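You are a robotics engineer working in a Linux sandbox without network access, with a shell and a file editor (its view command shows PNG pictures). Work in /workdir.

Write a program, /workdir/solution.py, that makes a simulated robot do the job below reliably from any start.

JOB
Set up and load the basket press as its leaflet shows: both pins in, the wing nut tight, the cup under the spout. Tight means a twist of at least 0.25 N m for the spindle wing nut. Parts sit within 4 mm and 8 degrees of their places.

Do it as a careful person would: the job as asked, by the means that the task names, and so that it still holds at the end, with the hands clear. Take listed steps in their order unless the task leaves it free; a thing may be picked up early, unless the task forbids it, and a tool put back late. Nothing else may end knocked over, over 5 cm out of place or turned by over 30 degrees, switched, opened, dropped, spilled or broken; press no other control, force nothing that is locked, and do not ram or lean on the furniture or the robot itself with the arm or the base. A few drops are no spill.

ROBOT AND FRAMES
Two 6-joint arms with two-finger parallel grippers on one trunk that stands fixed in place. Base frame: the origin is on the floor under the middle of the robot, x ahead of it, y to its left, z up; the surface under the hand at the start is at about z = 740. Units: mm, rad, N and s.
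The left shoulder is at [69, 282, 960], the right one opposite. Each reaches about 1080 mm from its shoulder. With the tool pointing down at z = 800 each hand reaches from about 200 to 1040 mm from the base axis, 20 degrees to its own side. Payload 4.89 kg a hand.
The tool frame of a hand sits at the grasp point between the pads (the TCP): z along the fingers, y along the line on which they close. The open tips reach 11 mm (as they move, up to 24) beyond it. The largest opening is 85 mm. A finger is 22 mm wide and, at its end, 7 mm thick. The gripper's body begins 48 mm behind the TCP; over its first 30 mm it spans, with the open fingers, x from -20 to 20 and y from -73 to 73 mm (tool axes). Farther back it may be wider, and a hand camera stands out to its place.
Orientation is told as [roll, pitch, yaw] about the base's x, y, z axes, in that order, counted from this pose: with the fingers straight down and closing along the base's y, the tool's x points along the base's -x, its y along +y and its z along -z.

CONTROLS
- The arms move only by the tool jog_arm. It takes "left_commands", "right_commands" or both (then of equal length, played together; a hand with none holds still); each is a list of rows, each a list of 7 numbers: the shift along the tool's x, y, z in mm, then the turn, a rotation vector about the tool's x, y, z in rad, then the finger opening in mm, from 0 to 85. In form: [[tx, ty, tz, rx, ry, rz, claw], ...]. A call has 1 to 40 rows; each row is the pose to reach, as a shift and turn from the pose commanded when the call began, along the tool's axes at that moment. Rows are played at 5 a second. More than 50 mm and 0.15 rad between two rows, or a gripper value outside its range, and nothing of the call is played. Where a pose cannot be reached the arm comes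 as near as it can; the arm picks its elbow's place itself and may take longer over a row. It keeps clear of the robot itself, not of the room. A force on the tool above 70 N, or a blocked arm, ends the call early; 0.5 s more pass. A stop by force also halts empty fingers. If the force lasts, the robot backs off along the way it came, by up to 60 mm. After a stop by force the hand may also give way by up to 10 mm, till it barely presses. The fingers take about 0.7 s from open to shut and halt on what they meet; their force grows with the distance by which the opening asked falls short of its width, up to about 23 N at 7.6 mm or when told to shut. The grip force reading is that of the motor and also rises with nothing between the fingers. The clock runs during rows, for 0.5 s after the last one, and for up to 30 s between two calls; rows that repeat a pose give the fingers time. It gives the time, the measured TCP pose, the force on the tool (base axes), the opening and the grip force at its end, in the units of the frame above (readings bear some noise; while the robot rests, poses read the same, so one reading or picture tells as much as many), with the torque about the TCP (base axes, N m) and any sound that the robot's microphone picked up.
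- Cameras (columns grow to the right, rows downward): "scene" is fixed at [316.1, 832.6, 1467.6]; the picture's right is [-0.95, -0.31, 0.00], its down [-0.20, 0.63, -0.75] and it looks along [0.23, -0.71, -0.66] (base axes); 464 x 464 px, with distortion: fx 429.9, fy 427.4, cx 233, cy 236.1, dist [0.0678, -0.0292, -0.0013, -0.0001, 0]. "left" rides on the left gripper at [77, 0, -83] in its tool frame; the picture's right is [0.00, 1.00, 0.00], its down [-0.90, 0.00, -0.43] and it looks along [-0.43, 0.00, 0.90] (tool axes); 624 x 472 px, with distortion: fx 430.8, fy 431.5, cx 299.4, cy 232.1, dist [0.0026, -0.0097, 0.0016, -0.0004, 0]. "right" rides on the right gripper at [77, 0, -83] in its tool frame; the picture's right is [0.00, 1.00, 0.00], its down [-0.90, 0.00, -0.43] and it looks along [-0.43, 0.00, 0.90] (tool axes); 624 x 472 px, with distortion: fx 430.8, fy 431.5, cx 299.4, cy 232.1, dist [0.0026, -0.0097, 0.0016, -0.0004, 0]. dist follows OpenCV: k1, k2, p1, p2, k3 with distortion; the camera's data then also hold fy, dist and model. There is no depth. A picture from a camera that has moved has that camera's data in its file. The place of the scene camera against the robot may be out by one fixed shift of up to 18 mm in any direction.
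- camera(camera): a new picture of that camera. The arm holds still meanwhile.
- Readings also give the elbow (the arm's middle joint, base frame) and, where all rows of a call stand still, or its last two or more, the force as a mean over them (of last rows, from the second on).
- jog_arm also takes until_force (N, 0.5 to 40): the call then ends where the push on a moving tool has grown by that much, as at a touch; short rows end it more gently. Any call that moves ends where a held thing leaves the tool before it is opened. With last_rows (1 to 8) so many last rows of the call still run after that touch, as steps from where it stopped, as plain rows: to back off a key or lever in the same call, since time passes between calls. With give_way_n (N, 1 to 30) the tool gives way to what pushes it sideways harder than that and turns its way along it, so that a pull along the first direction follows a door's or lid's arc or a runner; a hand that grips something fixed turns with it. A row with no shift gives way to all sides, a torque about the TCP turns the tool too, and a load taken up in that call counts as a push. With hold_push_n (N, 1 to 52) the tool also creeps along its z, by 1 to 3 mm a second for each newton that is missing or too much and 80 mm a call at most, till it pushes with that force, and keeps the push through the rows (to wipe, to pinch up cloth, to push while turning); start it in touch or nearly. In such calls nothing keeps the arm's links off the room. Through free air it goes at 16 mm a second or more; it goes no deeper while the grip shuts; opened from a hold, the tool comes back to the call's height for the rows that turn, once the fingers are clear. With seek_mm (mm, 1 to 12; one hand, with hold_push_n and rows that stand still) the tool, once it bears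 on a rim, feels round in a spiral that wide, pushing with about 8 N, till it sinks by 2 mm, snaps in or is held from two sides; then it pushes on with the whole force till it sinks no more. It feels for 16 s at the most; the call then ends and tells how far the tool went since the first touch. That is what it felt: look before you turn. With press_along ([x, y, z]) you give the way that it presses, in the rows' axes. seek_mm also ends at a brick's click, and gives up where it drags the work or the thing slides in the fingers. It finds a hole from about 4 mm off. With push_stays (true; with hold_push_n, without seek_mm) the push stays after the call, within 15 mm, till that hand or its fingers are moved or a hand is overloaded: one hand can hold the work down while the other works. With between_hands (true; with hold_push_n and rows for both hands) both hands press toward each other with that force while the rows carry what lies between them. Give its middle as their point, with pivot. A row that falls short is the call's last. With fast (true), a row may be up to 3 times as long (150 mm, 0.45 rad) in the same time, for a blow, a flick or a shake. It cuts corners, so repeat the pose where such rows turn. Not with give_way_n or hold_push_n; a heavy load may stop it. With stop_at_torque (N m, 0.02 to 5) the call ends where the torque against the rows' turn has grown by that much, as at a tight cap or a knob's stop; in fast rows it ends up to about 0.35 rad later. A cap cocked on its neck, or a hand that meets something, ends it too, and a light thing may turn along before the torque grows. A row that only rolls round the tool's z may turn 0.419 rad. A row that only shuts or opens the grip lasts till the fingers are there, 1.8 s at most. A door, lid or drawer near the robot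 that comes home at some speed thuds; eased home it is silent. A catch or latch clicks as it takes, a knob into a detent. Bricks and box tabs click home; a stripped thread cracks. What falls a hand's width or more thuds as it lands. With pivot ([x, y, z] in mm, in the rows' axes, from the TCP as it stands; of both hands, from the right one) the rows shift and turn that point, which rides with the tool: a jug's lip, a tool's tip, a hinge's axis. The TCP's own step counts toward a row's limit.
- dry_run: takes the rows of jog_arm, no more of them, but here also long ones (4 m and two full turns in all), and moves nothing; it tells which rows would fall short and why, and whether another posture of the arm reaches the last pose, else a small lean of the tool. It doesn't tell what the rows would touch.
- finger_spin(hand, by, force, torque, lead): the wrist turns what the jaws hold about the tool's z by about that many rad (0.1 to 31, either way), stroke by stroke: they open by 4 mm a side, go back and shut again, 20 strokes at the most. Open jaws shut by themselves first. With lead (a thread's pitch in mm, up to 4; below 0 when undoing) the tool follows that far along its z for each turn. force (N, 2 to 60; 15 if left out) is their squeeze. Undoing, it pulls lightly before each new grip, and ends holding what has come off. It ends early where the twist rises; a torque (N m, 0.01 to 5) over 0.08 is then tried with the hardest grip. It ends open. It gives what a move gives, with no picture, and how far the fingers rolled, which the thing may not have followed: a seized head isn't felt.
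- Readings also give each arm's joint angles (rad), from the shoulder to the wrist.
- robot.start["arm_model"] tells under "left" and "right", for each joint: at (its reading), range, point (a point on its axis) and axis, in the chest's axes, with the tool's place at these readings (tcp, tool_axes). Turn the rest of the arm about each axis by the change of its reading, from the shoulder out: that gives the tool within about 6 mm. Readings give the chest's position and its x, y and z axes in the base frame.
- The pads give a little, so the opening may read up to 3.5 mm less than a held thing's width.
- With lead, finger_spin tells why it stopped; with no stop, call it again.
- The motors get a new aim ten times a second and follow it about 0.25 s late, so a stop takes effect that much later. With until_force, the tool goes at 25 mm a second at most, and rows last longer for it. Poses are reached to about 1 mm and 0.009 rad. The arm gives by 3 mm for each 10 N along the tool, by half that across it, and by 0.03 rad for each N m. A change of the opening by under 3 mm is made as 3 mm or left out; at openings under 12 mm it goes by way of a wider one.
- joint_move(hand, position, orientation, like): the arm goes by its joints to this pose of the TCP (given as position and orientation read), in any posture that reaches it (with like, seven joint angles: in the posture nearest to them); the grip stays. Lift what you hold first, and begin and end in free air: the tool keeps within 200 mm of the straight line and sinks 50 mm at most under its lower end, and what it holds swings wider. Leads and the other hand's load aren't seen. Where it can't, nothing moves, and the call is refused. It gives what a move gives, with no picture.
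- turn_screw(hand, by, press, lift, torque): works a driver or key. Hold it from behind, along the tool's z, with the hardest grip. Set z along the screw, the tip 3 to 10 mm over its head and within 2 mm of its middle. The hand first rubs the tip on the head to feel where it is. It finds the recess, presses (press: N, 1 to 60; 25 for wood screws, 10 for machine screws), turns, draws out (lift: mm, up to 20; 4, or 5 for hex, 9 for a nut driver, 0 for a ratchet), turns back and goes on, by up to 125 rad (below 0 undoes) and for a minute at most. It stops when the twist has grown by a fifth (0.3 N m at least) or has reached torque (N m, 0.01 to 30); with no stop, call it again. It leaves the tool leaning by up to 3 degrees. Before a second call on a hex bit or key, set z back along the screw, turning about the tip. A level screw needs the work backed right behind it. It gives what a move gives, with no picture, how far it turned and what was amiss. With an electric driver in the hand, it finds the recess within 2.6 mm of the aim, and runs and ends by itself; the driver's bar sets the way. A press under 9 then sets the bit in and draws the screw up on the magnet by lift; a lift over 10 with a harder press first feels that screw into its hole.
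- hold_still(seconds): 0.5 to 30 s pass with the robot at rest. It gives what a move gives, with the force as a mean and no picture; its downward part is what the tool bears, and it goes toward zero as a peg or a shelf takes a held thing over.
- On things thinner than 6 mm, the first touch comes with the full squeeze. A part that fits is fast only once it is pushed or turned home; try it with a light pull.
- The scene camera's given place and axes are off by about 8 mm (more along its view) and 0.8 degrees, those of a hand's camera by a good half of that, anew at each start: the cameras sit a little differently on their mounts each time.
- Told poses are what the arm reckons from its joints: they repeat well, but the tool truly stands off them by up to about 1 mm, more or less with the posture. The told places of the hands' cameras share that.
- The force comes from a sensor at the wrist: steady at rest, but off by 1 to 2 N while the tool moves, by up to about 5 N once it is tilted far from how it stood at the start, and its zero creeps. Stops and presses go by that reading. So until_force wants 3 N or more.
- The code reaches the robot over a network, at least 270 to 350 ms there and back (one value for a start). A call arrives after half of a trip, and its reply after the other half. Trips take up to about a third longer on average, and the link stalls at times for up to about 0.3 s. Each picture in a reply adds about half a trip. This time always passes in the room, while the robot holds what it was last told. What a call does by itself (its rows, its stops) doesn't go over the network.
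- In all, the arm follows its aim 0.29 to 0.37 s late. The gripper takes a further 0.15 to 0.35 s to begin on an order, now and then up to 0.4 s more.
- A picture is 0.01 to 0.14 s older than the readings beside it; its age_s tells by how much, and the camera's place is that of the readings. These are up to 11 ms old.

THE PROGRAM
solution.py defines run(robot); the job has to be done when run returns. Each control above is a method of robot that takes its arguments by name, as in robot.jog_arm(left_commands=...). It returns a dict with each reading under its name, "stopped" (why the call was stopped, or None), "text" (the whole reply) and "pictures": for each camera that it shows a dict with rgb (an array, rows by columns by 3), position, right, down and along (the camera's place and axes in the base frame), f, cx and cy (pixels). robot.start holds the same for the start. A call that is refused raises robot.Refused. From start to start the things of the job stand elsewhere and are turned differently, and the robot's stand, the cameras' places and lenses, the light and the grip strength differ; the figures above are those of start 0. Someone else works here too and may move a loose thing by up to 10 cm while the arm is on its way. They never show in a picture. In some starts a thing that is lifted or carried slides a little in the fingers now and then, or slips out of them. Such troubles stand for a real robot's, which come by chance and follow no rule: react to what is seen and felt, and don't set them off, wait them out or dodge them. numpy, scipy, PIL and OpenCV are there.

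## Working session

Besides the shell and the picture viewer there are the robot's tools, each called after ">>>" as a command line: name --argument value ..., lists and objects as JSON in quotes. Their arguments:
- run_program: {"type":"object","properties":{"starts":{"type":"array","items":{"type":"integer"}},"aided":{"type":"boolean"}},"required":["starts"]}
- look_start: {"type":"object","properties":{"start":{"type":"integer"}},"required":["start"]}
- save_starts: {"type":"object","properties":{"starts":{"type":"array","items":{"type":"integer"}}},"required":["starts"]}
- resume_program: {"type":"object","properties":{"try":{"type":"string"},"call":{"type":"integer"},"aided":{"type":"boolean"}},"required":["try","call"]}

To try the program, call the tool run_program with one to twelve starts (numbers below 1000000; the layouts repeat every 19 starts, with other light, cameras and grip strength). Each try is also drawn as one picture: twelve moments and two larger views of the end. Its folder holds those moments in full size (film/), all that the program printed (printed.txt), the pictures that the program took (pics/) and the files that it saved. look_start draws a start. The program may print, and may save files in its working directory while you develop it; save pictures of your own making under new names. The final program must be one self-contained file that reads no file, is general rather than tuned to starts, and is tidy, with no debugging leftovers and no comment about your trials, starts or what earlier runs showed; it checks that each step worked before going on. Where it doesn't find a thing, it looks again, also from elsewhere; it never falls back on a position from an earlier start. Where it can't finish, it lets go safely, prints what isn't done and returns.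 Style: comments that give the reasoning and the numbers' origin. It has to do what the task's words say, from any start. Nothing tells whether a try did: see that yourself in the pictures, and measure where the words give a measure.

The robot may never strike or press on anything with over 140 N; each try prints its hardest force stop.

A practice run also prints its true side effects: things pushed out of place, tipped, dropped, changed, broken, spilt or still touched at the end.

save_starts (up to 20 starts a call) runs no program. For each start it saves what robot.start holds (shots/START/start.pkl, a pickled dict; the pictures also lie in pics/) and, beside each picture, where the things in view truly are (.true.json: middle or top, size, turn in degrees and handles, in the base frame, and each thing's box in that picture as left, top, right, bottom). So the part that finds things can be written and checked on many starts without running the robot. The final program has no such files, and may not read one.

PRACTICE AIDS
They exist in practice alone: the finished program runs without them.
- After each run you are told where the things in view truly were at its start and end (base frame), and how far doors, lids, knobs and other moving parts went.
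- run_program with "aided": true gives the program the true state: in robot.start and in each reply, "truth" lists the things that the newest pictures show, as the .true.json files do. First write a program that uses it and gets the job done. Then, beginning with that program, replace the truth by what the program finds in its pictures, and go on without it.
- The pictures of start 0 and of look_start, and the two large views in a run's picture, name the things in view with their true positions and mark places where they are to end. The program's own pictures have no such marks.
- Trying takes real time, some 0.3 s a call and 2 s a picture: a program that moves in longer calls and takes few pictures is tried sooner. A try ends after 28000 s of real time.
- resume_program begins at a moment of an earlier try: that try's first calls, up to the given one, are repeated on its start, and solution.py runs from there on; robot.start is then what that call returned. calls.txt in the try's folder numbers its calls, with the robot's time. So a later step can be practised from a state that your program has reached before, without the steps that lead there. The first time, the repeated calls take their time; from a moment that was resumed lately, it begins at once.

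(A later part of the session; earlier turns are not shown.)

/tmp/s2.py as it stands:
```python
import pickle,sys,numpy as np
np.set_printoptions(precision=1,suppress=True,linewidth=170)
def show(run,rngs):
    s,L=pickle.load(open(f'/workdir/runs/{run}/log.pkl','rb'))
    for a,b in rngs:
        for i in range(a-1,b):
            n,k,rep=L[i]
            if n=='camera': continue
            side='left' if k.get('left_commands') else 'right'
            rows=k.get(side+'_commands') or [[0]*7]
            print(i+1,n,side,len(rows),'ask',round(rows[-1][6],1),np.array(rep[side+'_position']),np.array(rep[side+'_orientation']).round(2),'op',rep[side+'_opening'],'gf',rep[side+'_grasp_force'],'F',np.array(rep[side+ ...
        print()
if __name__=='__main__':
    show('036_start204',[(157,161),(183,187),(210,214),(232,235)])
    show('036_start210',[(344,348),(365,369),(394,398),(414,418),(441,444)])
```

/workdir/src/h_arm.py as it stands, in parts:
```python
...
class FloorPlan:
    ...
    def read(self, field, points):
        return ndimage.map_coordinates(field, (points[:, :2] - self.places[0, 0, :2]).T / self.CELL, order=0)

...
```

```bash
cd /workdir && cat src/i_plan.py
```

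```text
# --------------------------------------------------------------------------------------
# Planning: where each part goes, the ways to hold it, and the choice among them.
# --------------------------------------------------------------------------------------
HOVER = 85.0  # from this far behind a grasp, the part lies in the middle of the hand's picture
LEANS = np.radians([0, 12, -12, 24, -24, 36, -36, 48, -48])


class Grasp:
    """A way to hold a part: the tool's pose in the part's frame, and the width between the pads."""

    def __init__(self, tool, width, play, cost):
        self.tool, self.width, self.cost = tool, width, cost
        self.opening = min(WIDE, width + 2 * play)  # on the way to the part
        self.release = min(self.opening, width + 7)


def pinches(spot, axis, width, bite, cost=0.0, leans=LEANS, play=6.0, down=-UP):
    """Grasps from above that close on a spot along an axis, leaning about that axis.

    The pads' lowest corner ends bite mm under the spot; a leaning pad meets the spot near that
    corner. Spot, axis and the way down are given in the part's frame.
    """
    frame = pose(spot)
    across = unit(np.cross(axis, down))
    frame[:3, :3] = np.c_[across, axis, np.cross(across, axis)]
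    grasps = []
    for lean in leans:
        aside = 9.6 * np.sin(lean)
        depth = (bite - (11 - abs(aside)) * abs(np.sin(lean))) / np.cos(lean)
        tool = frame @ pose(turn=(0, lean, 0)) @ pose((aside, 0, depth - tip_reach(width)))
        grasps += [Grasp(tool @ flat(yaw=flip), width, play, cost + 1.5 * lean ** 2) for flip in (0, np.pi)]
    return grasps


ROUND = [level(k * np.pi / 12) for k in range(12)]
STAVE_GAPS = {k: level(k * np.pi / 10) for k in range(-4, 5)}

# The grasps with which upright parts go into the press.
# A half is held by its wall, at a gap between two staves, so that each pad lies on both.
HALF_GRASPS = [grasp for k in range(-3, 4) for bite, cost in ((12, 0), (6, 0.5))
               for grasp in pinches(56.3 * STAVE_GAPS[k] + (HALF_HEIGHT - 9) * UP, STAVE_GAPS[k],
                                    7.5, bite, cost + 0.06 * k * k, LEANS[:7], play=7)]
GRASPS = {
    BLACK_HALF: HALF_GRASPS,
    SILVER_HALF: HALF_GRASPS,
    # Bags and boards are held across, beside the notch, where the inner finger clears the spindle.
    MASH_BAG: [grasp for y in (-26, -22, 22, 26)
               for grasp in pinches((24.5, y, BAG_HEIGHT - 12), X, 46, 9, 0.1 * (abs(y) - 22), play=8)],
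    HALF_MOON: [grasp for y in (-26, -22, 22, 26) for grasp in pinches((25, y, 8), X, 48, 6, 0.1 * (abs(y) - 22))],
    PRESS_BLOCK: pinches((0, 0, 15), X, 73.4, 7) + [
        grasp for x in (-24, 0, 24) for grasp in pinches((x, 0, 16), Y, 21.4, 8, 0.3 + abs(x) / 50)],
    THRUST_PLATE: [grasp for axis in ROUND for grasp in pinches((0, 0, 16), axis, 32, 5.5)],
    WING_NUT: pinches((0, 0, 13), Y, 28.4, 8) + pinches((0, 0, 14), X, 59.2, 7, 0.5),
    # Held near the pads' edge, the cup goes under the spout with 7 mm more room for the hand.
    MUST_CUP: [grasp for axis in ROUND for grasp in pinches((0, 0, 30), axis, 47, 8)] + [
        grasp for axis in ROUND for side in (-7, 7)
        for grasp in pinches(30 * UP + side * np.cross(UP, axis), axis, 47, 10, 1.5, leans=(0.08 * np.sign(side),))],
    # A pin lies flat and has to stand: the hand's leans before and after add up to a right angle.
    BASKET_PIN: pinches((0, 0, 10), Y, 14, 5.5, down=X,
                        leans=np.radians([0, 10, -10, 20, -20, 27, -27, 34, -34, 45, -45, 54, -54])),
}
# An easel is held in the middle of its panel's top edge, between the struts.
EASEL_GRASPS = pinches((146, 256, 0), level(-np.pi / 6), 3, 18, play=14, down=-level(np.pi / 3))

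# All the lines on which a part can be pinched at all, as (spot, axis, width): for one that is
# hemmed in or has fallen over.
HALF_LINES = ([(56.3 * axis + z * UP, axis, 7.5) for axis in STAVE_GAPS.values() for z in (7, 36, 65)]
              + [(56.3 * axis + 36 * UP, UP, 71.6) for axis in STAVE_GAPS.values()])
LINES = {
    BLACK_HALF: HALF_LINES,
    SILVER_HALF: HALF_LINES,
    MASH_BAG: [((24.5, y, z), X, 48) for y in (-22, 0, 22) for z in (13, 26, 39)]
    + [((x, y, 26), UP, BAG_HEIGHT) for x, y in ((16, 0), (34, 0), (22, -25), (22, 25))],
    HALF_MOON: [((25, y, 7), level(turn), 50) for y in (-12, 0, 12) for turn in (-0.3, 0, 0.3)]
    + [((x, y, 7), UP, BOARD_HEIGHT) for x, y in ((17, 0), (40, 0), (12, -30), (12, 30))],
    PRESS_BLOCK: [((0, 0, 13), X, 73.4)] + [((x, 0, 13), axis, width) for x in (-28, 0, 28)
                                            for axis, width in ((Y, 21.4), (UP, BLOCK_HEIGHT))],
    THRUST_PLATE: [((0, 0, z), axis, width) for axis in ROUND for z, width in ((16, 32), (4.5, 67.8))]
    + [(side * 28 * axis + 4 * UP, UP, 8.2) for axis in ROUND[::2] for side in (-1, 1)],
    WING_NUT: [((0, 0, 11), axis, 28.4) for axis in ROUND[4:9]] + [((0, 0, 14), X, 59.2), ((0, 0, 11), UP, 22)]
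    + [((x, 0, 14), Y, 7.6) for x in (-27, 27)],
    MUST_CUP: [((0, 0, z), axis, width) for axis in ROUND for z, width in ((12, 44), (30, 47))] + [((0, 0, 21), UP, 41.5)],
    BASKET_PIN: [((0, 0, z), level(np.pi / 2 + turn), width) for turn in (-0.2, 0, 0.2)
                 for z, width in ((22, 14), (10, 14), (-2, 14), (-14, 5.8), (-26, 5.8))]
    + [((0, y, -7), UP, PIN_SHAFT + PIN_HEAD) for y in (-6, 0, 6)],
}


def spare_grasps(thing, table):
    """Grasps on all of a thing's lines that are level enough as it lies now."""
    down, grasps = -thing.pose[2, :3], []
    for (spot, axis, width), play in itertools.product(LINES[thing.kind], (5.5, 3.2)):
        slope = abs(down @ axis)
        # The lower finger's outer edge stays 1.3 mm over the table.
        room = apply(thing.pose, spot)[2] - table - 1.3 - (width / 2 + play + 7) * slope
        for bite in {min(room, 9.0), min(room, 4.0)}:
            if slope < 0.6 and bite > 1.5:
                grasps += pinches(spot, axis, width, bite, 0.1 * (15 - bite - play) + slope, play=play, down=down)
    return grasps


class Place:
    """Where a part belongs, in the press's frame.

    mouth: the height from which on the part has to be well lined up.
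    above: the height from which it comes straight down.
    drop: the fingers do not fit into the basket beside this part, so they let go at its rim.
    entry: the part comes down that far to the side of its place and then moves in.
    thread: the part is let go that far above its place, and then screwed down.
    """

    def __init__(self, name, kind, T, mouth, above=SPINDLE_TOP + 18, drop=False, entry=(0, 0, 0), thread=0.0):
        self.name, self.kind, self.pose, self.mouth, self.above = name, kind, T, mouth, above
        self.drop, self.entry, self.thread = drop, np.array(entry, float), thread
        self.free_turn = kind is BASKET_PIN or kind is WING_NUT or not kind.repeats
        count = 24 if self.free_turn else kind.repeats
        self.variants = [T @ flat(z=thread, yaw=2 * np.pi * k / count) for k in range(count)]
        self.thing, self.done = None, False

    def error(self, T):
        """How far the middle of a part at T is from its place (mm), and how far it is turned (rad)."""
        D, middle = inv(self.pose) @ T, self.kind.shape.middle
        turn = 0.0 if self.free_turn else wrap(yaw_of(D), 2 * np.pi / self.kind.repeats)
        return np.linalg.norm(apply(D, middle) - middle), np.hypot(turn, tilt_of(D))


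BOARD_LEVEL = FLOOR + BAG_HEIGHT
BLOCK_LEVEL = BOARD_LEVEL + BOARD_HEIGHT
PLATE_LEVEL = BLOCK_LEVEL + BLOCK_HEIGHT
NUT_LEVEL = PLATE_LEVEL + PLATE_HEIGHT
FIRST_TURN = 1.5  # the nut is turned this far onto the thread before it is let go


def leaflet():
    """The leaflet's steps in their order. The back of the press is its side away from the spout."""
    sides = (("back", 0), ("front", np.pi))
    return [
        Place("black-hooped half", BLACK_HALF, flat(z=FLOOR), FLOOR + 3),
        # The halves meet with hardly a gap, and the tray leaves 8 mm round them.
        Place("silver-hooped half", SILVER_HALF, flat(z=FLOOR, yaw=np.pi), FLOOR + 3, entry=(-4, 0, 0)),
        *(Place(f"{name} pin", BASKET_PIN, flat(0, y, FLOOR + SILVER_LUG_TOP), FLOOR + SILVER_LUG_TOP)
          for name, y in (("first", -POST_Y), ("second", POST_Y))),
        *(Place(f"{name} mash bag", MASH_BAG, flat(z=FLOOR, yaw=yaw), RIM, drop=True) for name, yaw in sides),
        *(Place(f"{name} board", HALF_MOON, flat(z=BOARD_LEVEL, yaw=yaw), RIM, drop=True) for name, yaw in sides),
        *(Place(f"{name} block", PRESS_BLOCK, flat(0, y, BLOCK_LEVEL), RIM) for name, y in (("first", 20), ("second", -20))),
        Place("thrust plate", THRUST_PLATE, flat(z=PLATE_LEVEL), SPINDLE_TOP),
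        Place("wing nut", WING_NUT, flat(z=NUT_LEVEL), SPINDLE_TOP, thread=SPINDLE_TOP - 4 - NUT_LEVEL),
        # The spout overhangs the cup's rim by 9 mm.
        Place("cup", MUST_CUP, flat(CUP_X, 0, CUP_LEVEL), CUP_LEVEL, above=82, entry=(-15, 0, 0))]


def tightness(room):
    """What a clearance costs: nothing from 8 mm on, and under 1 mm it will not do."""
    return np.inf if room < 1 else max(0.0, 8 - room) ** 2 / 16


def strain(arm, T):
    """What a posture costs: a nearly straight elbow or a wrist near its end leaves no way to correct."""
    joints = arm.kinematics.solve(T, arm.world.slack)
    if joints is None:
        return np.inf
    return 2 * max(0.0, 0.7 - joints[2]) + max(0.0, abs(joints[5]) - 2.4) + max(0.0, abs(joints[4] - np.pi / 2) - 0.7)


def slant_of(T):
    """How far the z axis of a tool or camera is from pointing straight down."""
    return np.pi - tilt_of(T)


def taking_cost(arm, thing, grasp):
    """The cost of taking a thing where it lies."""
    tool = thing.pose @ grasp.tool
    cost = strain(arm, tool) + 2 * max(0.0, slant_of(tool @ arm.mount) - 0.5) ** 2  # steep views measure best
    cost += 2 * arm.world.failed.count(grasp)
    for T, opening, ignore in ((tool, grasp.opening, ()), (tool, grasp.width, (thing,)),
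                               (tool @ flat(z=-25), grasp.opening, ()), (tool @ flat(z=-55), grasp.opening, ()),
                               (tool @ flat(z=-HOVER), WIDE, ()), (shifted(tool, 40 * UP), grasp.width, (thing,)),
                               (shifted(tool, 100 * UP), grasp.width, (thing,))):
        if cost < np.inf:
            cost += tightness(arm.room(T, opening, ignore) + 3 * (T is not tool))
    return cost


def release_pose(world, place, target, hold, width):
    """The pose at which a part is let go that lies at hold in the tool's frame."""
    if place is None or not place.drop:
        return target
    tips = apply(target @ inv(hold), gripper_balls(round(width))[:, :3])[:, 2].min()
    return shifted(target, max(0.0, world.press.pose[2, 3] + RIM + 1.5 - tips) * UP)


def giving_cost(arm, thing, grasp, target, place=None):
    """The cost of bringing a thing down to a pose, in the press or on the table."""
    world = arm.world
    tool = release_pose(world, place, target, inv(grasp.tool), grasp.width) @ grasp.tool
    ignore = [thing]
    if place and place.drop:
        ignore += [other for other in world.things if other.place and other.kind in HALVES]
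    rise = max(60.0, world.table + place.above + 2 - target[2, 3]) if place else 100.0
    cost = strain(arm, tool) + 0.03 * (tool[2, 3] - (target @ grasp.tool)[2, 3])
    stations = [shifted(tool, height * UP) for height in (0, 25, rise)]
    if place and place.kind is BASKET_PIN:
        # From some 28 degrees off the pin's axis the camera sees the point past the head, and
        # sees it shift against the hole whichever way.
        sight = unit((tool @ arm.mount)[:3, 3] - target[:3, 3])
        cost += 8 * (np.arccos(sight[2]) - 0.5) ** 2
    if place and place.entry.any():
        stations += [shifted(T, world.press.pose[:3, :3] @ place.entry) for T in stations]
    if place and place.thread:
        stations += [target @ flat(z=z, yaw=-turn) @ grasp.tool
                  for z, turn in ((0, FIRST_TURN / 2), (0, FIRST_TURN), (60, FIRST_TURN))]
    for T in stations:
        if cost < np.inf:
            cost += tightness(arm.room(T, grasp.release, ignore) + 3 * (T[2, 3] > tool[2, 3] + 1))
    return cost


def fingertips(spots):
    """Tool poses in which the shut fingertips bear on one of these spots from above, upright or leaning."""
    return [flat(*spot, heading) @ TOOL_DOWN @ pose(turn=(0, lean, 0)) @ pose((11 * np.sign(lean), 0, -tip_reach(0)))
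            for spot in spots for heading in np.arange(24) * np.pi / 12 for lean in np.arange(-7, 8) * 0.13]


def summits(thing, spots):
    """The points at which the shut fingertips would come to bear on a thing, over those spots where they would."""
    heights = thing.middle[2] + np.arange(thing.shape.radius, -thing.shape.radius, -1)
    for x, y, _ in spots:
        layers = np.array([ring(5, z) + (x, y, 0) for z in heights]).reshape(-1, 3)
        inside = thing.shape.distance(apply(inv(thing.pose), layers)) < 0.5
        if inside.reshape(len(heights), -1).any(0).all():
            yield x, y, layers[inside.argmax(), 2]


def touching_cost(arm, thing, T, motions=()):
    """The cost of coming down on a thing with the shut fingertips, and of sliding it through some motions."""
    cost = strain(arm, T)
    stations = [(shifted(T, height * UP), ()) for height in (9, 35, 70)]
    for tool, ignore in stations + [(motion @ T, [thing]) for motion in (np.eye(4), *motions)]:
        if cost < np.inf:
            cost += tightness(arm.room(tool, 0, ignore))
    return cost


def cheapest(options, best=(np.inf, None)):
    """The (cost, choice) that costs least, of (least cost, choice, function that gives the rest)."""
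    for least, choice, rest in sorted(options, key=lambda option: option[0]):
        if least < best[0]:
            best = min(best, (least + rest(), choice), key=lambda pair: pair[0])
    return best


def usable(holds, cost_of):
    """The (cost, arm, grasp) that can be done, the cheapest first."""
    costs = [(grasp.cost + cost_of(arm, grasp), arm, grasp) for arm, grasp in holds]
    return sorted((entry for entry in costs if entry[0] < np.inf), key=lambda entry: entry[0])


def easel_hold(arms, easel, goal):
    """The (arm, grasp) with which an easel is best slid to a pose, or None."""
    start, costs = easel.pose, []
    for easel.pose in (goal, start):
        costs.append([grasp.cost + taking_cost(arm, easel, grasp) for arm in arms for grasp in EASEL_GRASPS])
    costs = np.sum(costs, axis=0)
    return list(itertools.product(arms, EASEL_GRASPS))[costs.argmin()] if costs.min() < np.inf else None


def hands_apart(first, second):
    """Whether a second hand can come to a part that the first one holds, and the first one leave."""
    stations = [(0, first.opening, 0, second.opening), (0, first.width, 0, second.width),
                (0, first.width, 25, second.opening), (0, first.width, 50, WIDE), (0, first.width, HOVER, WIDE),
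                (25, first.opening, 0, second.width), (50, first.opening, 0, second.width)]
    # The fingers' points lie 5 mm apart, so less than that may already be a touch.
    return all(ball_gap(moved(first.tool @ flat(z=-back), gripper_balls(round(opening))),
                        moved(second.tool @ flat(z=-away), gripper_balls(round(other)))) > 6
               for back, opening, away, other in stations)


def meeting_pose(giver, thing, first, second):
    """A pose of the thing in the air at which both arms can hold it, or None."""
    taker = giver.other

    def rest(T):
        stations = [(giver, T @ first.tool @ flat(z=-back)) for back in (0, 60)]
        stations += [(taker, T @ second.tool @ flat(z=-back)) for back in (0, HOVER)]
        if min(arm.room(tool, WIDE, [thing]) for arm, tool in stations) < 20:
            return np.inf
        joints = [arm.kinematics.solve(tool) for arm, tool in stations]
        near = min(ball_gap(np.vstack(giver.kinematics.balls(joints[0])), taker.body(joints[2])),
                   ball_gap(np.vstack(taker.kinematics.balls(joints[2])), giver.body(joints[0])))
        return 0.0 if near > 25 else np.inf

    rng = np.random.default_rng(2)
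    poses = [pose(rng.uniform((420, -200, 180), (700, 200, 400)) + giver.world.table * UP, turn)
             for turn in Rotation.random(1500, 3).as_rotvec()]
    return cheapest((strain(giver, T @ first.tool) + strain(taker, T @ second.tool) + slant_of(T @ second.tool) / 4,
                     T, functools.partial(rest, T)) for T in poses)[1]


class Plans:
    """The ways to get a thing to a place or nearer to it. Each gives its (cost, details)."""

    def __init__(self, arms, thing, place, spots):
        self.arms, self.thing, self.place, self.spots = arms, thing, place, spots
        self.world = arms[0].world
        self.targets = [self.world.press.pose @ variant for variant in place.variants]
        self.holds = list(itertools.product(arms, GRASPS[thing.kind]))

    def takings(self):
        spare = itertools.product(self.arms, spare_grasps(self.thing, self.world.table))
        return usable([*self.holds, *spare], lambda arm, grasp: taking_cost(arm, self.thing, grasp))

    def givings(self):
        return usable(self.holds, lambda arm, grasp: min(giving_cost(arm, self.thing, grasp, T, self.place)
                                                         for T in self.targets))

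    def onward_cost(self, T, options):
        """What the cheapest of some (cost, arm, grasp) would cost if the thing lay at T."""
        start, self.thing.pose = self.thing.pose, T
        cost = cheapest((cost, arm, functools.partial(taking_cost, arm, self.thing, grasp))
                        for cost, arm, grasp in options)[0]
        self.thing.pose = start
        return cost

    def direct(self):
        """In one go: (arm, grasp, target, place)."""
        thing, place, best = self.thing, self.place, (np.inf, None)
        for arm, grasp in sorted(self.holds, key=lambda hold: hold[1].cost):
            if grasp.cost < best[0]:
                cost = grasp.cost + taking_cost(arm, thing, grasp)
                best = cheapest(((cost, (arm, grasp, T, place), functools.partial(giving_cost, arm, thing, grasp, T, place))
                                 for T in self.targets), best)
        return best

    def way_round(self):
        """Lay it down upright where a direct move can follow: (arm, grasp, spot)."""
        firsts = [entry for entry in self.takings if slant_of(self.thing.kind.rest @ entry[2].tool) < 1.0]
        best = (np.inf, None)
        for T in self.spots if firsts and self.givings else ():
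            cost, details = cheapest((cost, (arm, grasp, T), functools.partial(giving_cost, arm, self.thing, grasp, T))
                                     for cost, arm, grasp in firsts)
            if cost + self.givings[0][0] < best[0]:
                best = min(best, (cost + self.onward_cost(T, self.givings), details), key=lambda pair: pair[0])
            if best[0] < firsts[0][0] + self.givings[0][0] + 1.5:
                break
        return best[0] + 0.5, best[1]

    def hand_over(self):
        """Set a fallen part upright by passing it to the other hand: (arm, grasp, other's grasp, pose)."""
        kind = self.thing.kind
        seconds = sorted((grasp for grasp in GRASPS[kind] if slant_of(kind.rest @ grasp.tool) < 0.5),
                         key=lambda grasp: grasp.cost)
        for cost, arm, first in [] if kind.upright(self.thing.pose) else self.takings[:60]:
            for second in itertools.islice((grasp for grasp in seconds if hands_apart(first, grasp)), 2):
                T = meeting_pose(arm, self.thing, first, second)
                if T is not None:
                    return cost + 6, (arm, first, second, T)
        return np.inf, None

    def drag(self):
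        """Slide a part under the shut fingertips: (arm, touch, motion).

        An upright one goes to where it can be grasped. A fallen one goes into the open, where
        it no longer leans on anything.
        """
        thing, world = self.thing, self.world
        fallen = not thing.kind.upright(thing.pose)
        if not fallen and apply(thing.pose, thing.shape.corners)[:, 2].max() > world.table + 30:  # it would tip over
            return np.inf, None
        spots = thing.middle + [(0, 0, 0), *(30 * level(k * np.pi / 6) for k in range(12))]
        starts = [(touching_cost(arm, thing, T) + slant_of(T), arm, T)
                  for T in fingertips(summits(thing, spots)) for arm in self.arms]
        starts = [(cost, arm, T) for cost, arm, T in starts if cost < np.inf and arm.room(T @ flat(z=-HOVER), WIDE) > 3]
        holds = [(grasp.cost, arm, grasp) for arm, grasp in self.holds]
        margin = min(8, world.clearance(moved(thing.pose, thing.balls()), [thing]) - 1)
        for distance, heading in itertools.product((40, 80, 120, 160, 200), np.arange(24) * np.pi / 12):
            way = [pose(share * level(heading)) for share in range(10, distance + 1, 10)]
            swept = [moved(motion @ thing.pose, thing.balls()) for motion in way]
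            if (starts and world.clearance(np.vstack(swept), [thing]) > margin
                    and world.floor_plan.bare_room(np.vstack(swept[3:])).min() > 0):
                if world.clearance(swept[-1], [thing]) > 25 if fallen else self.onward_cost(way[-1] @ thing.pose, holds) < 3:
                    cost, details = cheapest((least, (arm, inv(thing.pose) @ T, way[-1]),
                                              functools.partial(touching_cost, arm, thing, T, way[1::2]))
                                             for least, arm, T in starts)
                    if details:
                        return cost + 8, details
        return np.inf, None

    def make_way(self):
        """Slide an easel aside that keeps the arms from the thing: (easel, its new pose)."""
        world, options = self.world, []
        holds = [(grasp.cost, arm, grasp) for arm, grasp in self.holds]

        def rest(easel, goal):
            start, easel.pose = easel.pose, goal
            cost = self.onward_cost(self.thing.pose, holds)
            easel.pose = start
            return cost if cost < 4 and easel_hold(self.arms, easel, goal) else np.inf

        for easel in [thing for thing in world.things if thing.shape is EASEL and thing not in world.failed]:
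            for x, y, turn in itertools.product((-100, -60, 0, 60, 100), (-70, 0, 70), (-0.3, 0, 0.3)):
                way = steps(easel.pose, easel.pose @ inv(EASEL_REST) @ flat(x, y, yaw=turn) @ EASEL_REST, 15)
                swept = np.vstack([moved(T, easel.balls()) for T in way])
                # Close round the easel, the floor plan shows only its shade.
                beyond = (swept[:, 2] < world.table + 30) & (EASEL.distance(apply(inv(easel.pose), swept[:, :3])) > 30)
                if world.clearance(swept, [easel]) > 8 and (world.floor_plan.bare_room(swept[beyond]) > 0).all():
                    options.append((10 + np.hypot(x, y) / 100 + abs(turn), (easel, way[-1]),
                                    functools.partial(rest, easel, way[-1])))
        return cheapest(options)
```

```bash
cd /workdir && grep -v "\] fit\|\] find\|\] climb" runs/036_start208/trace.txt | cut -c1-220 | grep -v "see_again.*tilt 0" | awk '/===== 2 /{c++} /===== 6 /{c=0} c>=1' | head -120; ls runs/036_start208/nograsp*
```

```text
[128 441s] ===== 2 first pin real 903s
[128 441s] choose first pin: move_over at [ 685. -320. 747.] right w14 cost 0.46 lean 12 G [-20.87 0. 24.4 ] [ 0. 102. -0.] (7.7s)
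[133 463s] see_again [ 686.08 -319.81 746.98] ERR [ 1.1 0.2 -0. ] TRUE [685.0, -320.0, 747.0] yaw -168.0 tilt 90 (0.1s)
[138 473s] see_hold [ 686.63 -320.11 837.02] slide [ 0.41 -1.13 0.24] [0.29 0.81 0.48] ERR [ 0.6 -0.1 0. ] TRUE [686.0, -320.0, 837.0] yaw -168.0 tilt 90 (0.1s)
[138 473s] take opening 13.5 squeeze 23.8 force [-1.5 0.2 -0.2] (0.5s)
[140 478s] jog_arm right 4 {} [ 698. -83.5 1016. ] F [-1. -0.6 0.3] T [ 0.1 -0.16 -0.02] op 20.5 0.1 heard: thud, thud
[141 480s] INJECTED pin 7 [ 704. -195. 924.]
[141 480s] PRINT first pin: the pin was dropped on purpose
[154 528s] see_again [735.56 -81.75 749.93] ERR [-0.4 0.2 -0.1] TRUE [736.0, -82.0, 750.0] yaw 131.0 tilt 97 (0.1s)
[160 549s] identify pin q 0.58 [769.4 53.34 746.07] tilt 91 (3.4s)
[160 549s] examine pin [768.14 52.38 747.56] missing 0 last [767.58 46.22 745.99] [ 80.16 62.25 -79.39] ERR [ 1.4 1.3 -0.9] TRUE [768.0, 52.0, 747.0] yaw 166.0 tilt 90 (5.1s)
[160 549s] review [ 703.59 -195.03 923.95] (10.1s)
[160 549s] choose first pin: move_over at [736. -82. 750.] right w14 cost 0.82 lean 16 G [-22.23 -4.51 -2.15] [-9.46 94.31 8.72] (6.4s)
[165 578s] see_again [736.35 -82.23 749.83] ERR [ 0.4 -0.2 -0.2] TRUE [736.0, -82.0, 750.0] yaw 131.0 tilt 97 (0.1s)
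[170 589s] see_hold [737.01 -83.06 839.76] slide [-0.53 -0.65 0.5 ] [ 0.3 0.21 -0.35] ERR [ 1. -0.1 0.8] TRUE [736.0, -83.0, 839.0] yaw 132.0 tilt 97 (0.1s)
[170 589s] take opening 13.5 squeeze 24.1 force [ 0. -1.3 0. ] (0.6s)
[172 594s] see_hold [570.5 160.85 826.95] slide [-1.05 0.14 0.31] [ 0.14 1.07 -0.2 ] ERR [ 0.5 -0.1 1. ] TRUE [570.0, 161.0, 826.0] yaw 89.0 tilt 89 (0.1s)
[173 597s] jog_arm right 14 {'until_force': 6} [574.9 155.4 815.4] F [ 0.3 -1.7 0.3] T [ 0.21 0.04 -0.04] op 0.0 18.6 stopped in row 8 (right hand): the held thing left the tool; the comma
[173 597s] PRINT first pin: the pin slipped out of the fingers
[186 646s] see_again [770.14 52.95 746.86] ERR [ 2.1 0.9 -0.1] TRUE [768.0, 52.0, 747.0] yaw 166.0 tilt 90 (0.1s)
[192 667s] identify pin q 0.42 [569.04 163.42 747.07] tilt 90 (4.1s)
[192 667s] examine pin [569.01 161.89 747.03] missing 0 last [576.39 163.25 747.07] [ 1.03 90. -1.03] ERR [0. 1.4 0.1] TRUE [569.0, 162.0, 747.0] yaw 90.0 tilt 90 (5.9s)
[192 667s] review [569.98 160.8 792.28] (11.2s)
[192 667s] choose first pin: bring at [569. 163. 747.] right w14 cost 0.18 lean 20 G [-21.49 0. 14.33] [147.45 0. 103.24] (0.6s)
[197 691s] see_again [569.77 163.1 747.1 ] ERR [0.8 1.1 0.1] TRUE [569.0, 162.0, 747.0] yaw 90.0 tilt 90 (0.1s)
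[202 702s] see_hold [569.65 163.6 837.29] slide [-0.31 -0.75 -0.04] [-0.32 0.01 -0.14] ERR [0.6 0.6 0.3] TRUE [569.0, 163.0, 837.0] yaw 90.0 tilt 90 (0.1s)
[202 702s] take opening 14.0 squeeze 23.1 force [ 0.6 -1.3 -0.3] (0.9s)
[204 710s] see_hold [ 638.29 -115.32 979.23] slide [-0.92 0.78 -0.68] [-0.59 -0.9 -0.61] ERR [ 1.3 -0.3 0.2] TRUE [637.0, -115.0, 979.0] yaw -142.0 tilt 1 (0.1s)
[204 710s] measure black-hooped half [-0.69 0.35 0.08] [ 0.01 0.05 -0.04] err 0.7mm 0.1deg (0.3s)
[204 710s] measure silver-hooped half [-0.65 -0.29 0.09] [-0.04 -0.06 0.21] err 0.7mm 0.2deg (0.3s)
[207 717s] see_hold [ 636.15 -116.76 898.21] slide [-1.16 0.69 -0.79] [-0.59 -0.65 -0.49] ERR [ 2.2 -0.8 0.2] TRUE [634.0, -116.0, 898.0] yaw -142.0 tilt 1 (0.1s)
[207 717s] measure black-hooped half [-0.29 -0.01 0.1 ] [-0. 0.02 0.29] err 0.3mm 0.3deg (0.3s)
[207 717s] measure silver-hooped half [-0.61 -0.33 0. ] [-0.1 -0.1 0.22] err 0.7mm 0.3deg (0.4s)
[209 728s] jog_arm right 35 {'until_force': 7} [ 649.9 -132.9 882.9] F [ 3. -5.1 0.5] T [ 0.38 0.26 -0.27] op 13.5 23.5 stopped in row 33 (right hand): the force on the tool changed by as mu
[209 728s] thread_pin True left 0.7 force [ 3. -5.1 0.5] (0.0s)
[209 728s] seat first pin True (0.0s)
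[213 734s] measure first pin [-0.53 -0.05 0.03] [ -0. -0.01 134.99] err 0.5mm 0.0deg ERR [ 1.3 0.3 -0.6] TRUE [634.0, -117.0, 860.0] yaw -142.0 tilt 0 (0.2s)
[213 734s] sits first pin True (0.2s)
[214 736s] ===== 3 second pin real 1292s
[214 736s] PRINT second pin: no grasp was found for the pin
[223 773s] see_again [769.66 53.04 747.42] ERR [1.7 1. 0.4] TRUE [768.0, 52.0, 747.0] yaw 166.0 tilt 90 (0.1s)
[223 773s] review [770.14 52.95 746.86] (1.1s)
[223 773s] PRINT FAILED second pin no grasp, twice
[224 778s] ===== 4 back mash bag real 1343s
[224 778s] choose back mash bag: bring at [445. 201. 766.] right w46 cost 0.47 lean 12 G [24.5 27.09 54.72] [ 120.95 -120.95 12.71] (2.5s)
[231 799s] see_hold [445.6 202.09 856.25] slide [-0.66 -0.28 -0.01] [-0.03 -0.41 -0.3 ] ERR [0.6 0.1 0.2] TRUE [445.0, 202.0, 856.0] yaw -37.0 tilt 0 (0.1s)
[231 799s] take opening 46.7 squeeze 24.0 force [-1.2 0.3 -1.3] (0.3s)
[233 804s] jog_arm right 4 {} [ 580.3 98.5 1049.2] F [-1.1 0. 0.2] T [ 0.01 -0.15 0.02] op 52.4 0.0 heard: thud
[234 806s] INJECTED mash bag 7 [539. 140. 969.]
[234 806s] PRINT back mash bag: the mash bag was dropped on purpose
[247 859s] see_again [769.84 52.68 747.15] ERR [1.8 0.7 0.2] TRUE [768.0, 52.0, 747.0] yaw 166.0 tilt 90 (0.1s)
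[253 879s] identify mash bag q 0.49 [517.31 170.32 766.17] tilt 0 (4.3s)
[253 879s] examine mash bag [517.53 169.62 766.57] missing 0 last [492.44 165.44 740.17] [-0. -0. 11.12] ERR [0.3 0.3 0.2] TRUE [517.0, 170.0, 766.0] yaw -79.0 tilt 0 (6.1s)
[253 879s] review [539.27 139.93 969.24] (11.7s)
[253 879s] choose back mash bag: bring at [414. 46. 766.] left w46 cost 0.47 lean 12 G [ 24.5 -27.09 54.72] [-120.95 -120.95 -12.71] (2.9s)
[260 904s] see_hold [413.46 46.69 855.23] slide [-0.28 -0.11 0.37] [ 0.24 -0.75 -0.38] ERR [ 0.5 -0.3 0.2] TRUE [413.0, 47.0, 855.0] yaw 85.0 tilt 0 (0.1s)
[260 904s] take opening 46.7 squeeze 23.6 force [-0.3 0.6 -2.3] (0.2s)
[262 908s] jog_arm left 4 {} [532.2 20.6 961.7] F [-0.5 1.1 -0.2] T [-0.14 -0.09 0.03] op 52.4 0.0 heard: thud
[263 910s] INJECTED mash bag 5 [468. 26. 891.]
[263 910s] PRINT back mash bag: the mash bag was dropped on purpose
[281 975s] identify mash bag q 0.40 [440.14 68.89 764.12] tilt 90 (4.3s)
[281 975s] examine mash bag [439.6 69. 764.02] missing 0 last [418.55 84.1 789.05] [ 14.76 89.65 -27.85] ERR [ 1.1 -0.1 0.1] TRUE [439.0, 69.0, 764.0] yaw 61.0 tilt 90 (5.9s)
[281 975s] review [467.72 26.02 890.75] (11.8s)
[281 975s] choose back mash bag: bring at [517. 170. 766.] left w46 cost 0.47 lean 12 G [24.5 27.09 54.72] [120.95 120.95 -12.71] (1.3s)
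[288 1000s] see_hold [517.4 170.09 855.9 ] slide [-0.22 0.66 0.55] [-0.05 -0.75 -0.45] ERR [ 0.4 0.1 -0.1] TRUE [517.0, 170.0, 856.0] yaw -79.0 tilt 0 (0.1s)
[288 1000s] take opening 46.7 squeeze 23.7 force [-0.3 0.9 -2.6] (0.2s)
[291 1008s] INJECTED mash bag 8 [614. 76. 970.]
[291 1008s] PRINT back mash bag: the mash bag was dropped on purpose
[303 1048s] see_again [770.13 52.48 746.85] ERR [ 2.1 0.5 -0.1] TRUE [768.0, 52.0, 747.0] yaw 166.0 tilt 90 (0.1s)
[303 1048s] see_again [439.61 69.23 765. ] ERR [0.6 0.2 1. ] TRUE [439.0, 69.0, 764.0] yaw 61.0 tilt 90 (0.1s)
[309 1069s] identify mash bag q 0.40 [643.13 244.37 763.83] tilt 90 (4.8s)
[309 1069s] examine mash bag [644.62 242.93 767.57] missing 0 last [642.38 270.66 788.87] [ 77.89 58.82 -67.86] ERR [ 1.1 0.4 -0.2] TRUE [642.0, 244.0, 764.0] yaw 173.0 tilt 90 (6.5s)
[309 1069s] review [614.37 76.14 970.09] (11.9s)
[309 1069s] choose back mash bag: pass_over at [643. 244. 764.] left w52.0 cost 0.05 lean 0 G [ 4.31 1.83 26. ] [-64.84 75.79 -75.79] (7.3s)
[313 1088s] see_again [643.2 244.36 764.95] ERR [1.2 0.4 0.9] TRUE [642.0, 244.0, 764.0] yaw 173.0 tilt 90 (0.1s)
[318 1099s] see_hold [642.43 244.24 852.79] slide [-0.42 -0.16 2.41] [-0.17 3.51 1.33] ERR [ 0.4 1.2 -1.2] TRUE [642.0, 243.0, 854.0] yaw 173.0 tilt 90 (0.1s)
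[318 1099s] take opening 52.1 squeeze 23.6 force [-1.3 1.1 -2.8] (0.3s)
[320 1106s] see_hold [ 614.75 -161.67 955.35] slide [-0.69 0.1 3.17] [-0.23 -7.49 1.11] ERR [ 4.8 2.3 -1.6] TRUE [610.0, -164.0, 957.0] yaw -112.0 tilt 28 (0.1s)
[328 1125s] PRINT back mash bag: the mash bag is not between the pads
[331 1136s] see_hold [571.54 159.66 846.01] slide [3.7 1.57 0.53] [ 2.74 -18.83 -2.44] ERR [4.5 1.7 2. ] TRUE [567.0, 158.0, 844.0] yaw 179.0 tilt 90 (0.1s)
[333 1143s] jog_arm left 9 {'until_force': 4} [568.4 157.5 786.3] F [-0.7 -0.1 -2.1] T [ 0.02 -0.09 0.04] op 52.1 23.8 stopped in row 9 (left hand): the force on the tool changed by as much
[333 1143s] touch_down 0.21 force [-0.7 -0.1 -2.1] (0.0s)
[335 1147s] PRINT back mash bag: the mash bag could not be stood upright
[347 1187s] see_again [770.12 52.42 746.73] ERR [ 2.1 0.4 -0.3] TRUE [768.0, 52.0, 747.0] yaw 166.0 tilt 90 (0.1s)
[347 1187s] see_again [439.71 69.12 765.12] ERR [0.7 0.1 1.1] TRUE [439.0, 69.0, 764.0] yaw 61.0 tilt 90 (0.1s)
[353 1207s] identify mash bag q 0.40 [568.92 158.15 763.99] tilt 90 (4.8s)
[353 1207s] examine mash bag [568.97 157.6 764.47] missing 0 last [574.04 184. 788.98] [ 66.03 75.51 -77.72] ERR [ 0.9 0.2 -0. ] TRUE [568.0, 158.0, 764.0] yaw 178.0 tilt 90 (6.7s)
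[353 1207s] review [570. 160. 765.98] (12.2s)
[365 1253s] see_again [769.28 53.01 746.55] ERR [ 1.3 1. -0.5] TRUE [768.0, 52.0, 747.0] yaw 166.0 tilt 90 (0.1s)
[365 1253s] review [ 610.88 -161.79 955.1 ] (2.4s)
[365 1253s] choose back mash bag: pass_over at [569. 158. 764.] left w52.0 cost 0.05 lean 0 G [ 4.34 -1.98 26. ] [-73.56 62.14 -62.14] (8.2s)
[369 1270s] see_again [569.07 157.79 764.99] ERR [ 1.1 -0.2 1. ] TRUE [568.0, 158.0, 764.0] yaw 178.0 tilt 90 (0.1s)
[374 1282s] see_hold [569.35 157.67 854.47] slide [-0.63 -0.25 -0.33] [-0.1 -0.1 -0.26] ERR [1.3 0.7 0.5] TRUE [568.0, 157.0, 854.0] yaw 178.0 tilt 90 (0.1s)
[374 1282s] take opening 52.1 squeeze 23.7 force [-0.5 0.1 -2.4] (0.4s)
[376 1288s] see_hold [ 609.78 -118.83 957.59] slide [ 0.01 -0.1 0.16] [-0.15 -0.09 0.12] ERR [0.8 1.2 0.6] TRUE [609.0, -120.0, 957.0] yaw -144.0 tilt 38 (0.1s)
[387 1319s] see_hold [570.17 159.29 847.49] slide [ 0.54 1.17 -0.23] [-0.12 -0.6 -0.29] ERR [1.2 1.3 1.5] TRUE [569.0, 158.0, 846.0] yaw -91.0 tilt 1 (0.1s)
[389 1326s] jog_arm right 8 {'until_force': 4} [568.9 185.8 796.8] F [-1.1 -0.1 -1.4] T [ 0.1 -0.15 0.04] op 46.7 22.9 stopped in row 8 (right hand): the force on the tool changed by as muc
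[389 1326s] touch_down 1.31 force [-1.1 -0.1 -1.4] (0.0s)
[391 1330s] put_aside (0.5s)
[391 1330s] choose back mash bag: bring at [570. 160. 766.] left w46 cost 0.47 lean 12 G [ 24.5 -27.09 54.72] [-120.95 120.95 12.71] (1.3s)
[399 1357s] see_hold [569.94 159.24 855.45] slide [-0.85 0.26 0.27] [-0.15 -0.38 0.04] ERR [-0.1 0.2 0.5] TRUE [570.0, 159.0, 855.0] yaw -90.0 tilt 0 (0.1s)
[399 1357s] take opening 46.4 squeeze 23.7 force [-0.9 -0.3 -2.6] (0.7s)
[401 1361s] see_hold [662.12 -39.81 979.87] slide [-0.8 0.07 0.37] [-0.05 -0.08 -0.09] ERR [ 0.1 0.2 -0.1] TRUE [662.0, -40.0, 980.0] yaw -89.0 tilt 0 (0.1s)
[404 1367s] see_hold [661.61 -39.95 909.33] slide [-0.75 -0.12 0.44] [ 0.13 0.08 -0.1 ] ERR [0.6 0.1 0.3] TRUE [661.0, -40.0, 909.0] yaw -89.0 tilt 0 (0.1s)
[406 1373s] seat back mash bag True (0.0s)
[410 1379s] measure back mash bag [1.82 1.27 0.11] [-0. -0.01 -1.4 ] err 1.9mm 1.4deg ERR [ 0.9 1.1 -0.2] TRUE [662.0, -40.0, 832.0] yaw -91.0 tilt 0 (0.6s)
[410 1379s] sits back mash bag True (0.6s)
[411 1381s] ===== 5 front mash bag real 2067s
[411 1381s] choose front mash bag: pass_over at [440. 69. 765.] left w52.0 cost 0.10 lean 3 G [ 4.3 -1.74 26. ] [65.08 75.46 75.46] (4.1s)
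[415 1396s] see_again [441.07 68.34 765.17] ERR [ 2.1 -0.7 1.2] TRUE [439.0, 69.0, 764.0] yaw 61.0 tilt 90 (0.1s)
[420 1407s] see_hold [441.43 68.6 851.65] slide [-0.01 0.74 3.55] [-0.36 2.16 0.17] ERR [ 1.4 -0.4 -2.4] TRUE [440.0, 69.0, 854.0] yaw 61.0 tilt 90 (0.1s)
[420 1407s] take opening 53.2 squeeze 23.9 force [-1.2 -0.3 -2.1] (0.3s)
[422 1412s] see_hold [ 557.43 -186.07 1099.54] slide [-1.38 0.47 1.86] [ -0.28 -10.25 0.64] ERR [-0.6 -5.1 0.5] TRUE [558.0, -181.0, 1099.0] yaw 64.0 tilt 168 (0.1s)
[430 1432s] PRINT front mash bag: the mash bag is not between the pads
[433 1444s] see_hold [527.74 159.14 840.22] slide [-3.33 -0.66 4.74] [0.18 0.84 0.81] ERR [ 3.7 0.1 -3.8] TRUE [524.0, 159.0, 844.0] yaw 179.0 tilt 87 (0.1s)
[435 1451s] jog_arm left 8 {'until_force': 4} [522. 160.1 788.5] F [-1.3 0.3 -2.2] T [-0.01 -0.2 0.02] op 53.2 23.9 stopped in row 8 (left hand): the force on the tool changed by as much
[435 1451s] touch_down -1.82 force [-1.3 0.3 -2.2] (0.0s)
[437 1455s] PRINT front mash bag: the mash bag could not be stood upright
[449 1492s] see_again [770.02 52.49 746.74] ERR [ 2. 0.5 -0.3] TRUE [768.0, 52.0, 747.0] yaw 166.0 tilt 90 (0.1s)
[455 1513s] identify mash bag q 0.39 [532.15 159.48 763.87] tilt 89 (4.3s)
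runs/036_start208/nograsp214.pkl
runs/036_start208/nograsp223.pkl
```

```bash
cd /workdir && python - <<'E'
exec(open('/tmp/s2.py').read().split("if __name__")[0])
show('036_start208',[(321,328),(377,384),(423,430)])
E
grep "^\[32[0-8] \|^\[42[2-9] \|^\[38[0-4] " runs/036_start208/trace.txt | cut -c1-200; grep -n "between the pads" runs/036_start203/trace.txt runs/036_start205/trace.txt runs/036_start201/trace.txt runs/036_start208/trace.txt
```

```text
321 jog_arm right 20 ask 85.0 [ 644.4 -171.  1072.6] [-0.3 -0.2 -1.9] op 84.8 gf 0.0 F [ 0.1 -1.7 -0.4] None
324 jog_arm right 3 ask 62.0 [ 630.2 -169.6 1040.3] [-0.2 -0.2 -1.9] op 62.1 gf 0.2 F [-0.7 -0.8 -0.3] None
325 jog_arm right 10 ask 62.0 [ 615.4 -177.3  992.6] [-0.2 -0.2 -1.9] op 62.1 gf 0.0 F [-0.2 -1.  -0.5] None
326 jog_arm right 2 ask 0.0 [ 613.7 -176.5  993.5] [-0.2 -0.2 -1.9] op 51.3 gf 23.7 F [-4.4  0.7  1.5] None
327 jog_arm right 2 ask 62.0 [ 613.1 -176.6  994. ] [-0.2 -0.2 -1.9] op 62.4 gf 0.0 F [-0.1 -1.  -0.6] None
328 jog_arm right 4 ask 62.0 [ 639.8 -164.3 1073.4] [-0.2 -0.2 -1.9] op 62.4 gf 0.1 F [-0.5 -0.9 -0.8] None

377 jog_arm right 24 ask 85.0 [ 650.2 -162.8 1062.1] [-0.5  0.2 -2.4] op 85.3 gf 0.0 F [ 1.1 -2.2 -0.5] None
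380 jog_arm right 3 ask 62.0 [ 641.2 -147.7 1033.5] [-0.5  0.2 -2.4] op 62.4 gf 0.0 F [ 1.2 -3.  -0.3] None
381 jog_arm right 11 ask 62.0 [ 630.4 -123.1  991.6] [-0.5  0.2 -2.4] op 62.4 gf 0.1 F [ 0.7 -2.6 -0.1] None
382 jog_arm right 2 ask 0.0 [ 630.4 -123.1  991.7] [-0.5  0.2 -2.4] op 46.7 gf 23.9 F [ 0.5 -1.7 -0.2] None
383 jog_arm left 2 ask 63.0 [ 593.7 -108.8  967. ] [-1.1 -0.5  0.8] op 62.9 gf 0.0 F [-1.5  0.9  0.7] None
384 jog_arm left 7 ask 63.0 [546.8 -80.3 992.8] [-1.1 -0.5  0.8] op 62.9 gf 0.0 F [-1.5  1.  -0.2] None

423 jog_arm right 21 ask 85.0 [ 562.8 -166.7 1216.1] [ 0.1  0.  -2.2] op 85.3 gf 0.1 F [-1.3 -0.3  0.5] None
426 jog_arm right 3 ask 62.0 [ 564.6 -167.  1183.3] [ 0.   0.  -2.2] op 62.1 gf 0.1 F [-0.4 -0.5  0.3] None
427 jog_arm right 11 ask 62.0 [ 566.9 -167.5 1133.4] [ 0.   0.  -2.2] op 62.1 gf 0.1 F [-0.5 -0.5 -0.1] None
428 jog_arm right 2 ask 0.0 [ 566.3 -166.5 1133.4] [ 0.   0.  -2.2] op 52.1 gf 23.6 F [-4.3  2.   2.5] None
429 jog_arm right 2 ask 62.0 [ 565.8 -165.9 1133.9] [ 0.   0.  -2.2] op 62.4 gf 0.1 F [-0.3 -0.9  0.1] None
430 jog_arm right 4 ask 62.0 [ 563.3 -166.3 1217.6] [ 0.   0.  -2.2] op 62.4 gf 0.1 F [-0.3 -0.2 -0.1] None

[320 1106s] fit mash bag 1v sup 0.51 moved [-0.21 -0.42 -0.58] [-0.17 0.28 0.36]
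[320 1106s] fit mash bag 1v sup 0.54 moved [ 2.23 2.97 -2.21] [3.89 3.31 9.75]
[320 1106s] see_hold [ 614.75 -161.67 955.35] slide [-0.69 0.1 3.17] [-0.23 -7.49 1.11] ERR [ 4.8 2.3 -1.6] TRUE [610.0, -164.0, 957.0] yaw -112.0 tilt 28 (0.1s)
[323 1111s] fit mash bag 2v sup 0.49 moved [-3.4 -0.32 0.14] [-2.73 -0.66 2.35]
[328 1125s] PRINT back mash bag: the mash bag is not between the pads
[422 1412s] fit mash bag 1v sup 0.49 moved [ 0.12 0.09 -0.7 ] [ 0.26 -0.1 -0.1 ]
[422 1412s] fit mash bag 1v sup 0.49 moved [-3.87 -4.75 -1.63] [ 2.45 1.64 -12.07]
[422 1412s] see_hold [ 557.43 -186.07 1099.54] slide [-1.38 0.47 1.86] [ -0.28 -10.25 0.64] ERR [-0.6 -5.1 0.5] TRUE [558.0, -181.0, 1099.0] yaw 64.0 tilt 168 (0.1s)
[425 1418s] fit mash bag 2v sup 0.40 moved [-0.93 0.99 -1.31] [0.19 0.11 0.78]
runs/036_start203/trace.txt:542:[586 1806s] PRINT front mash bag: the mash bag is not between the pads
runs/036_start205/trace.txt:435:[406 1230s] PRINT front board: the half-moon board is not between the pads
runs/036_start201/trace.txt:125:[184 597s] PRINT first pin: the pin is not between the pads
runs/036_start208/trace.txt:22:[68 248s] PRINT black-hooped half: the black-hooped half is not between the pads
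runs/036_start208/trace.txt:264:[328 1125s] PRINT back mash bag: the mash bag is not between the pads
runs/036_start208/trace.txt:355:[430 1432s] PRINT front mash bag: the mash bag is not between the pads
```

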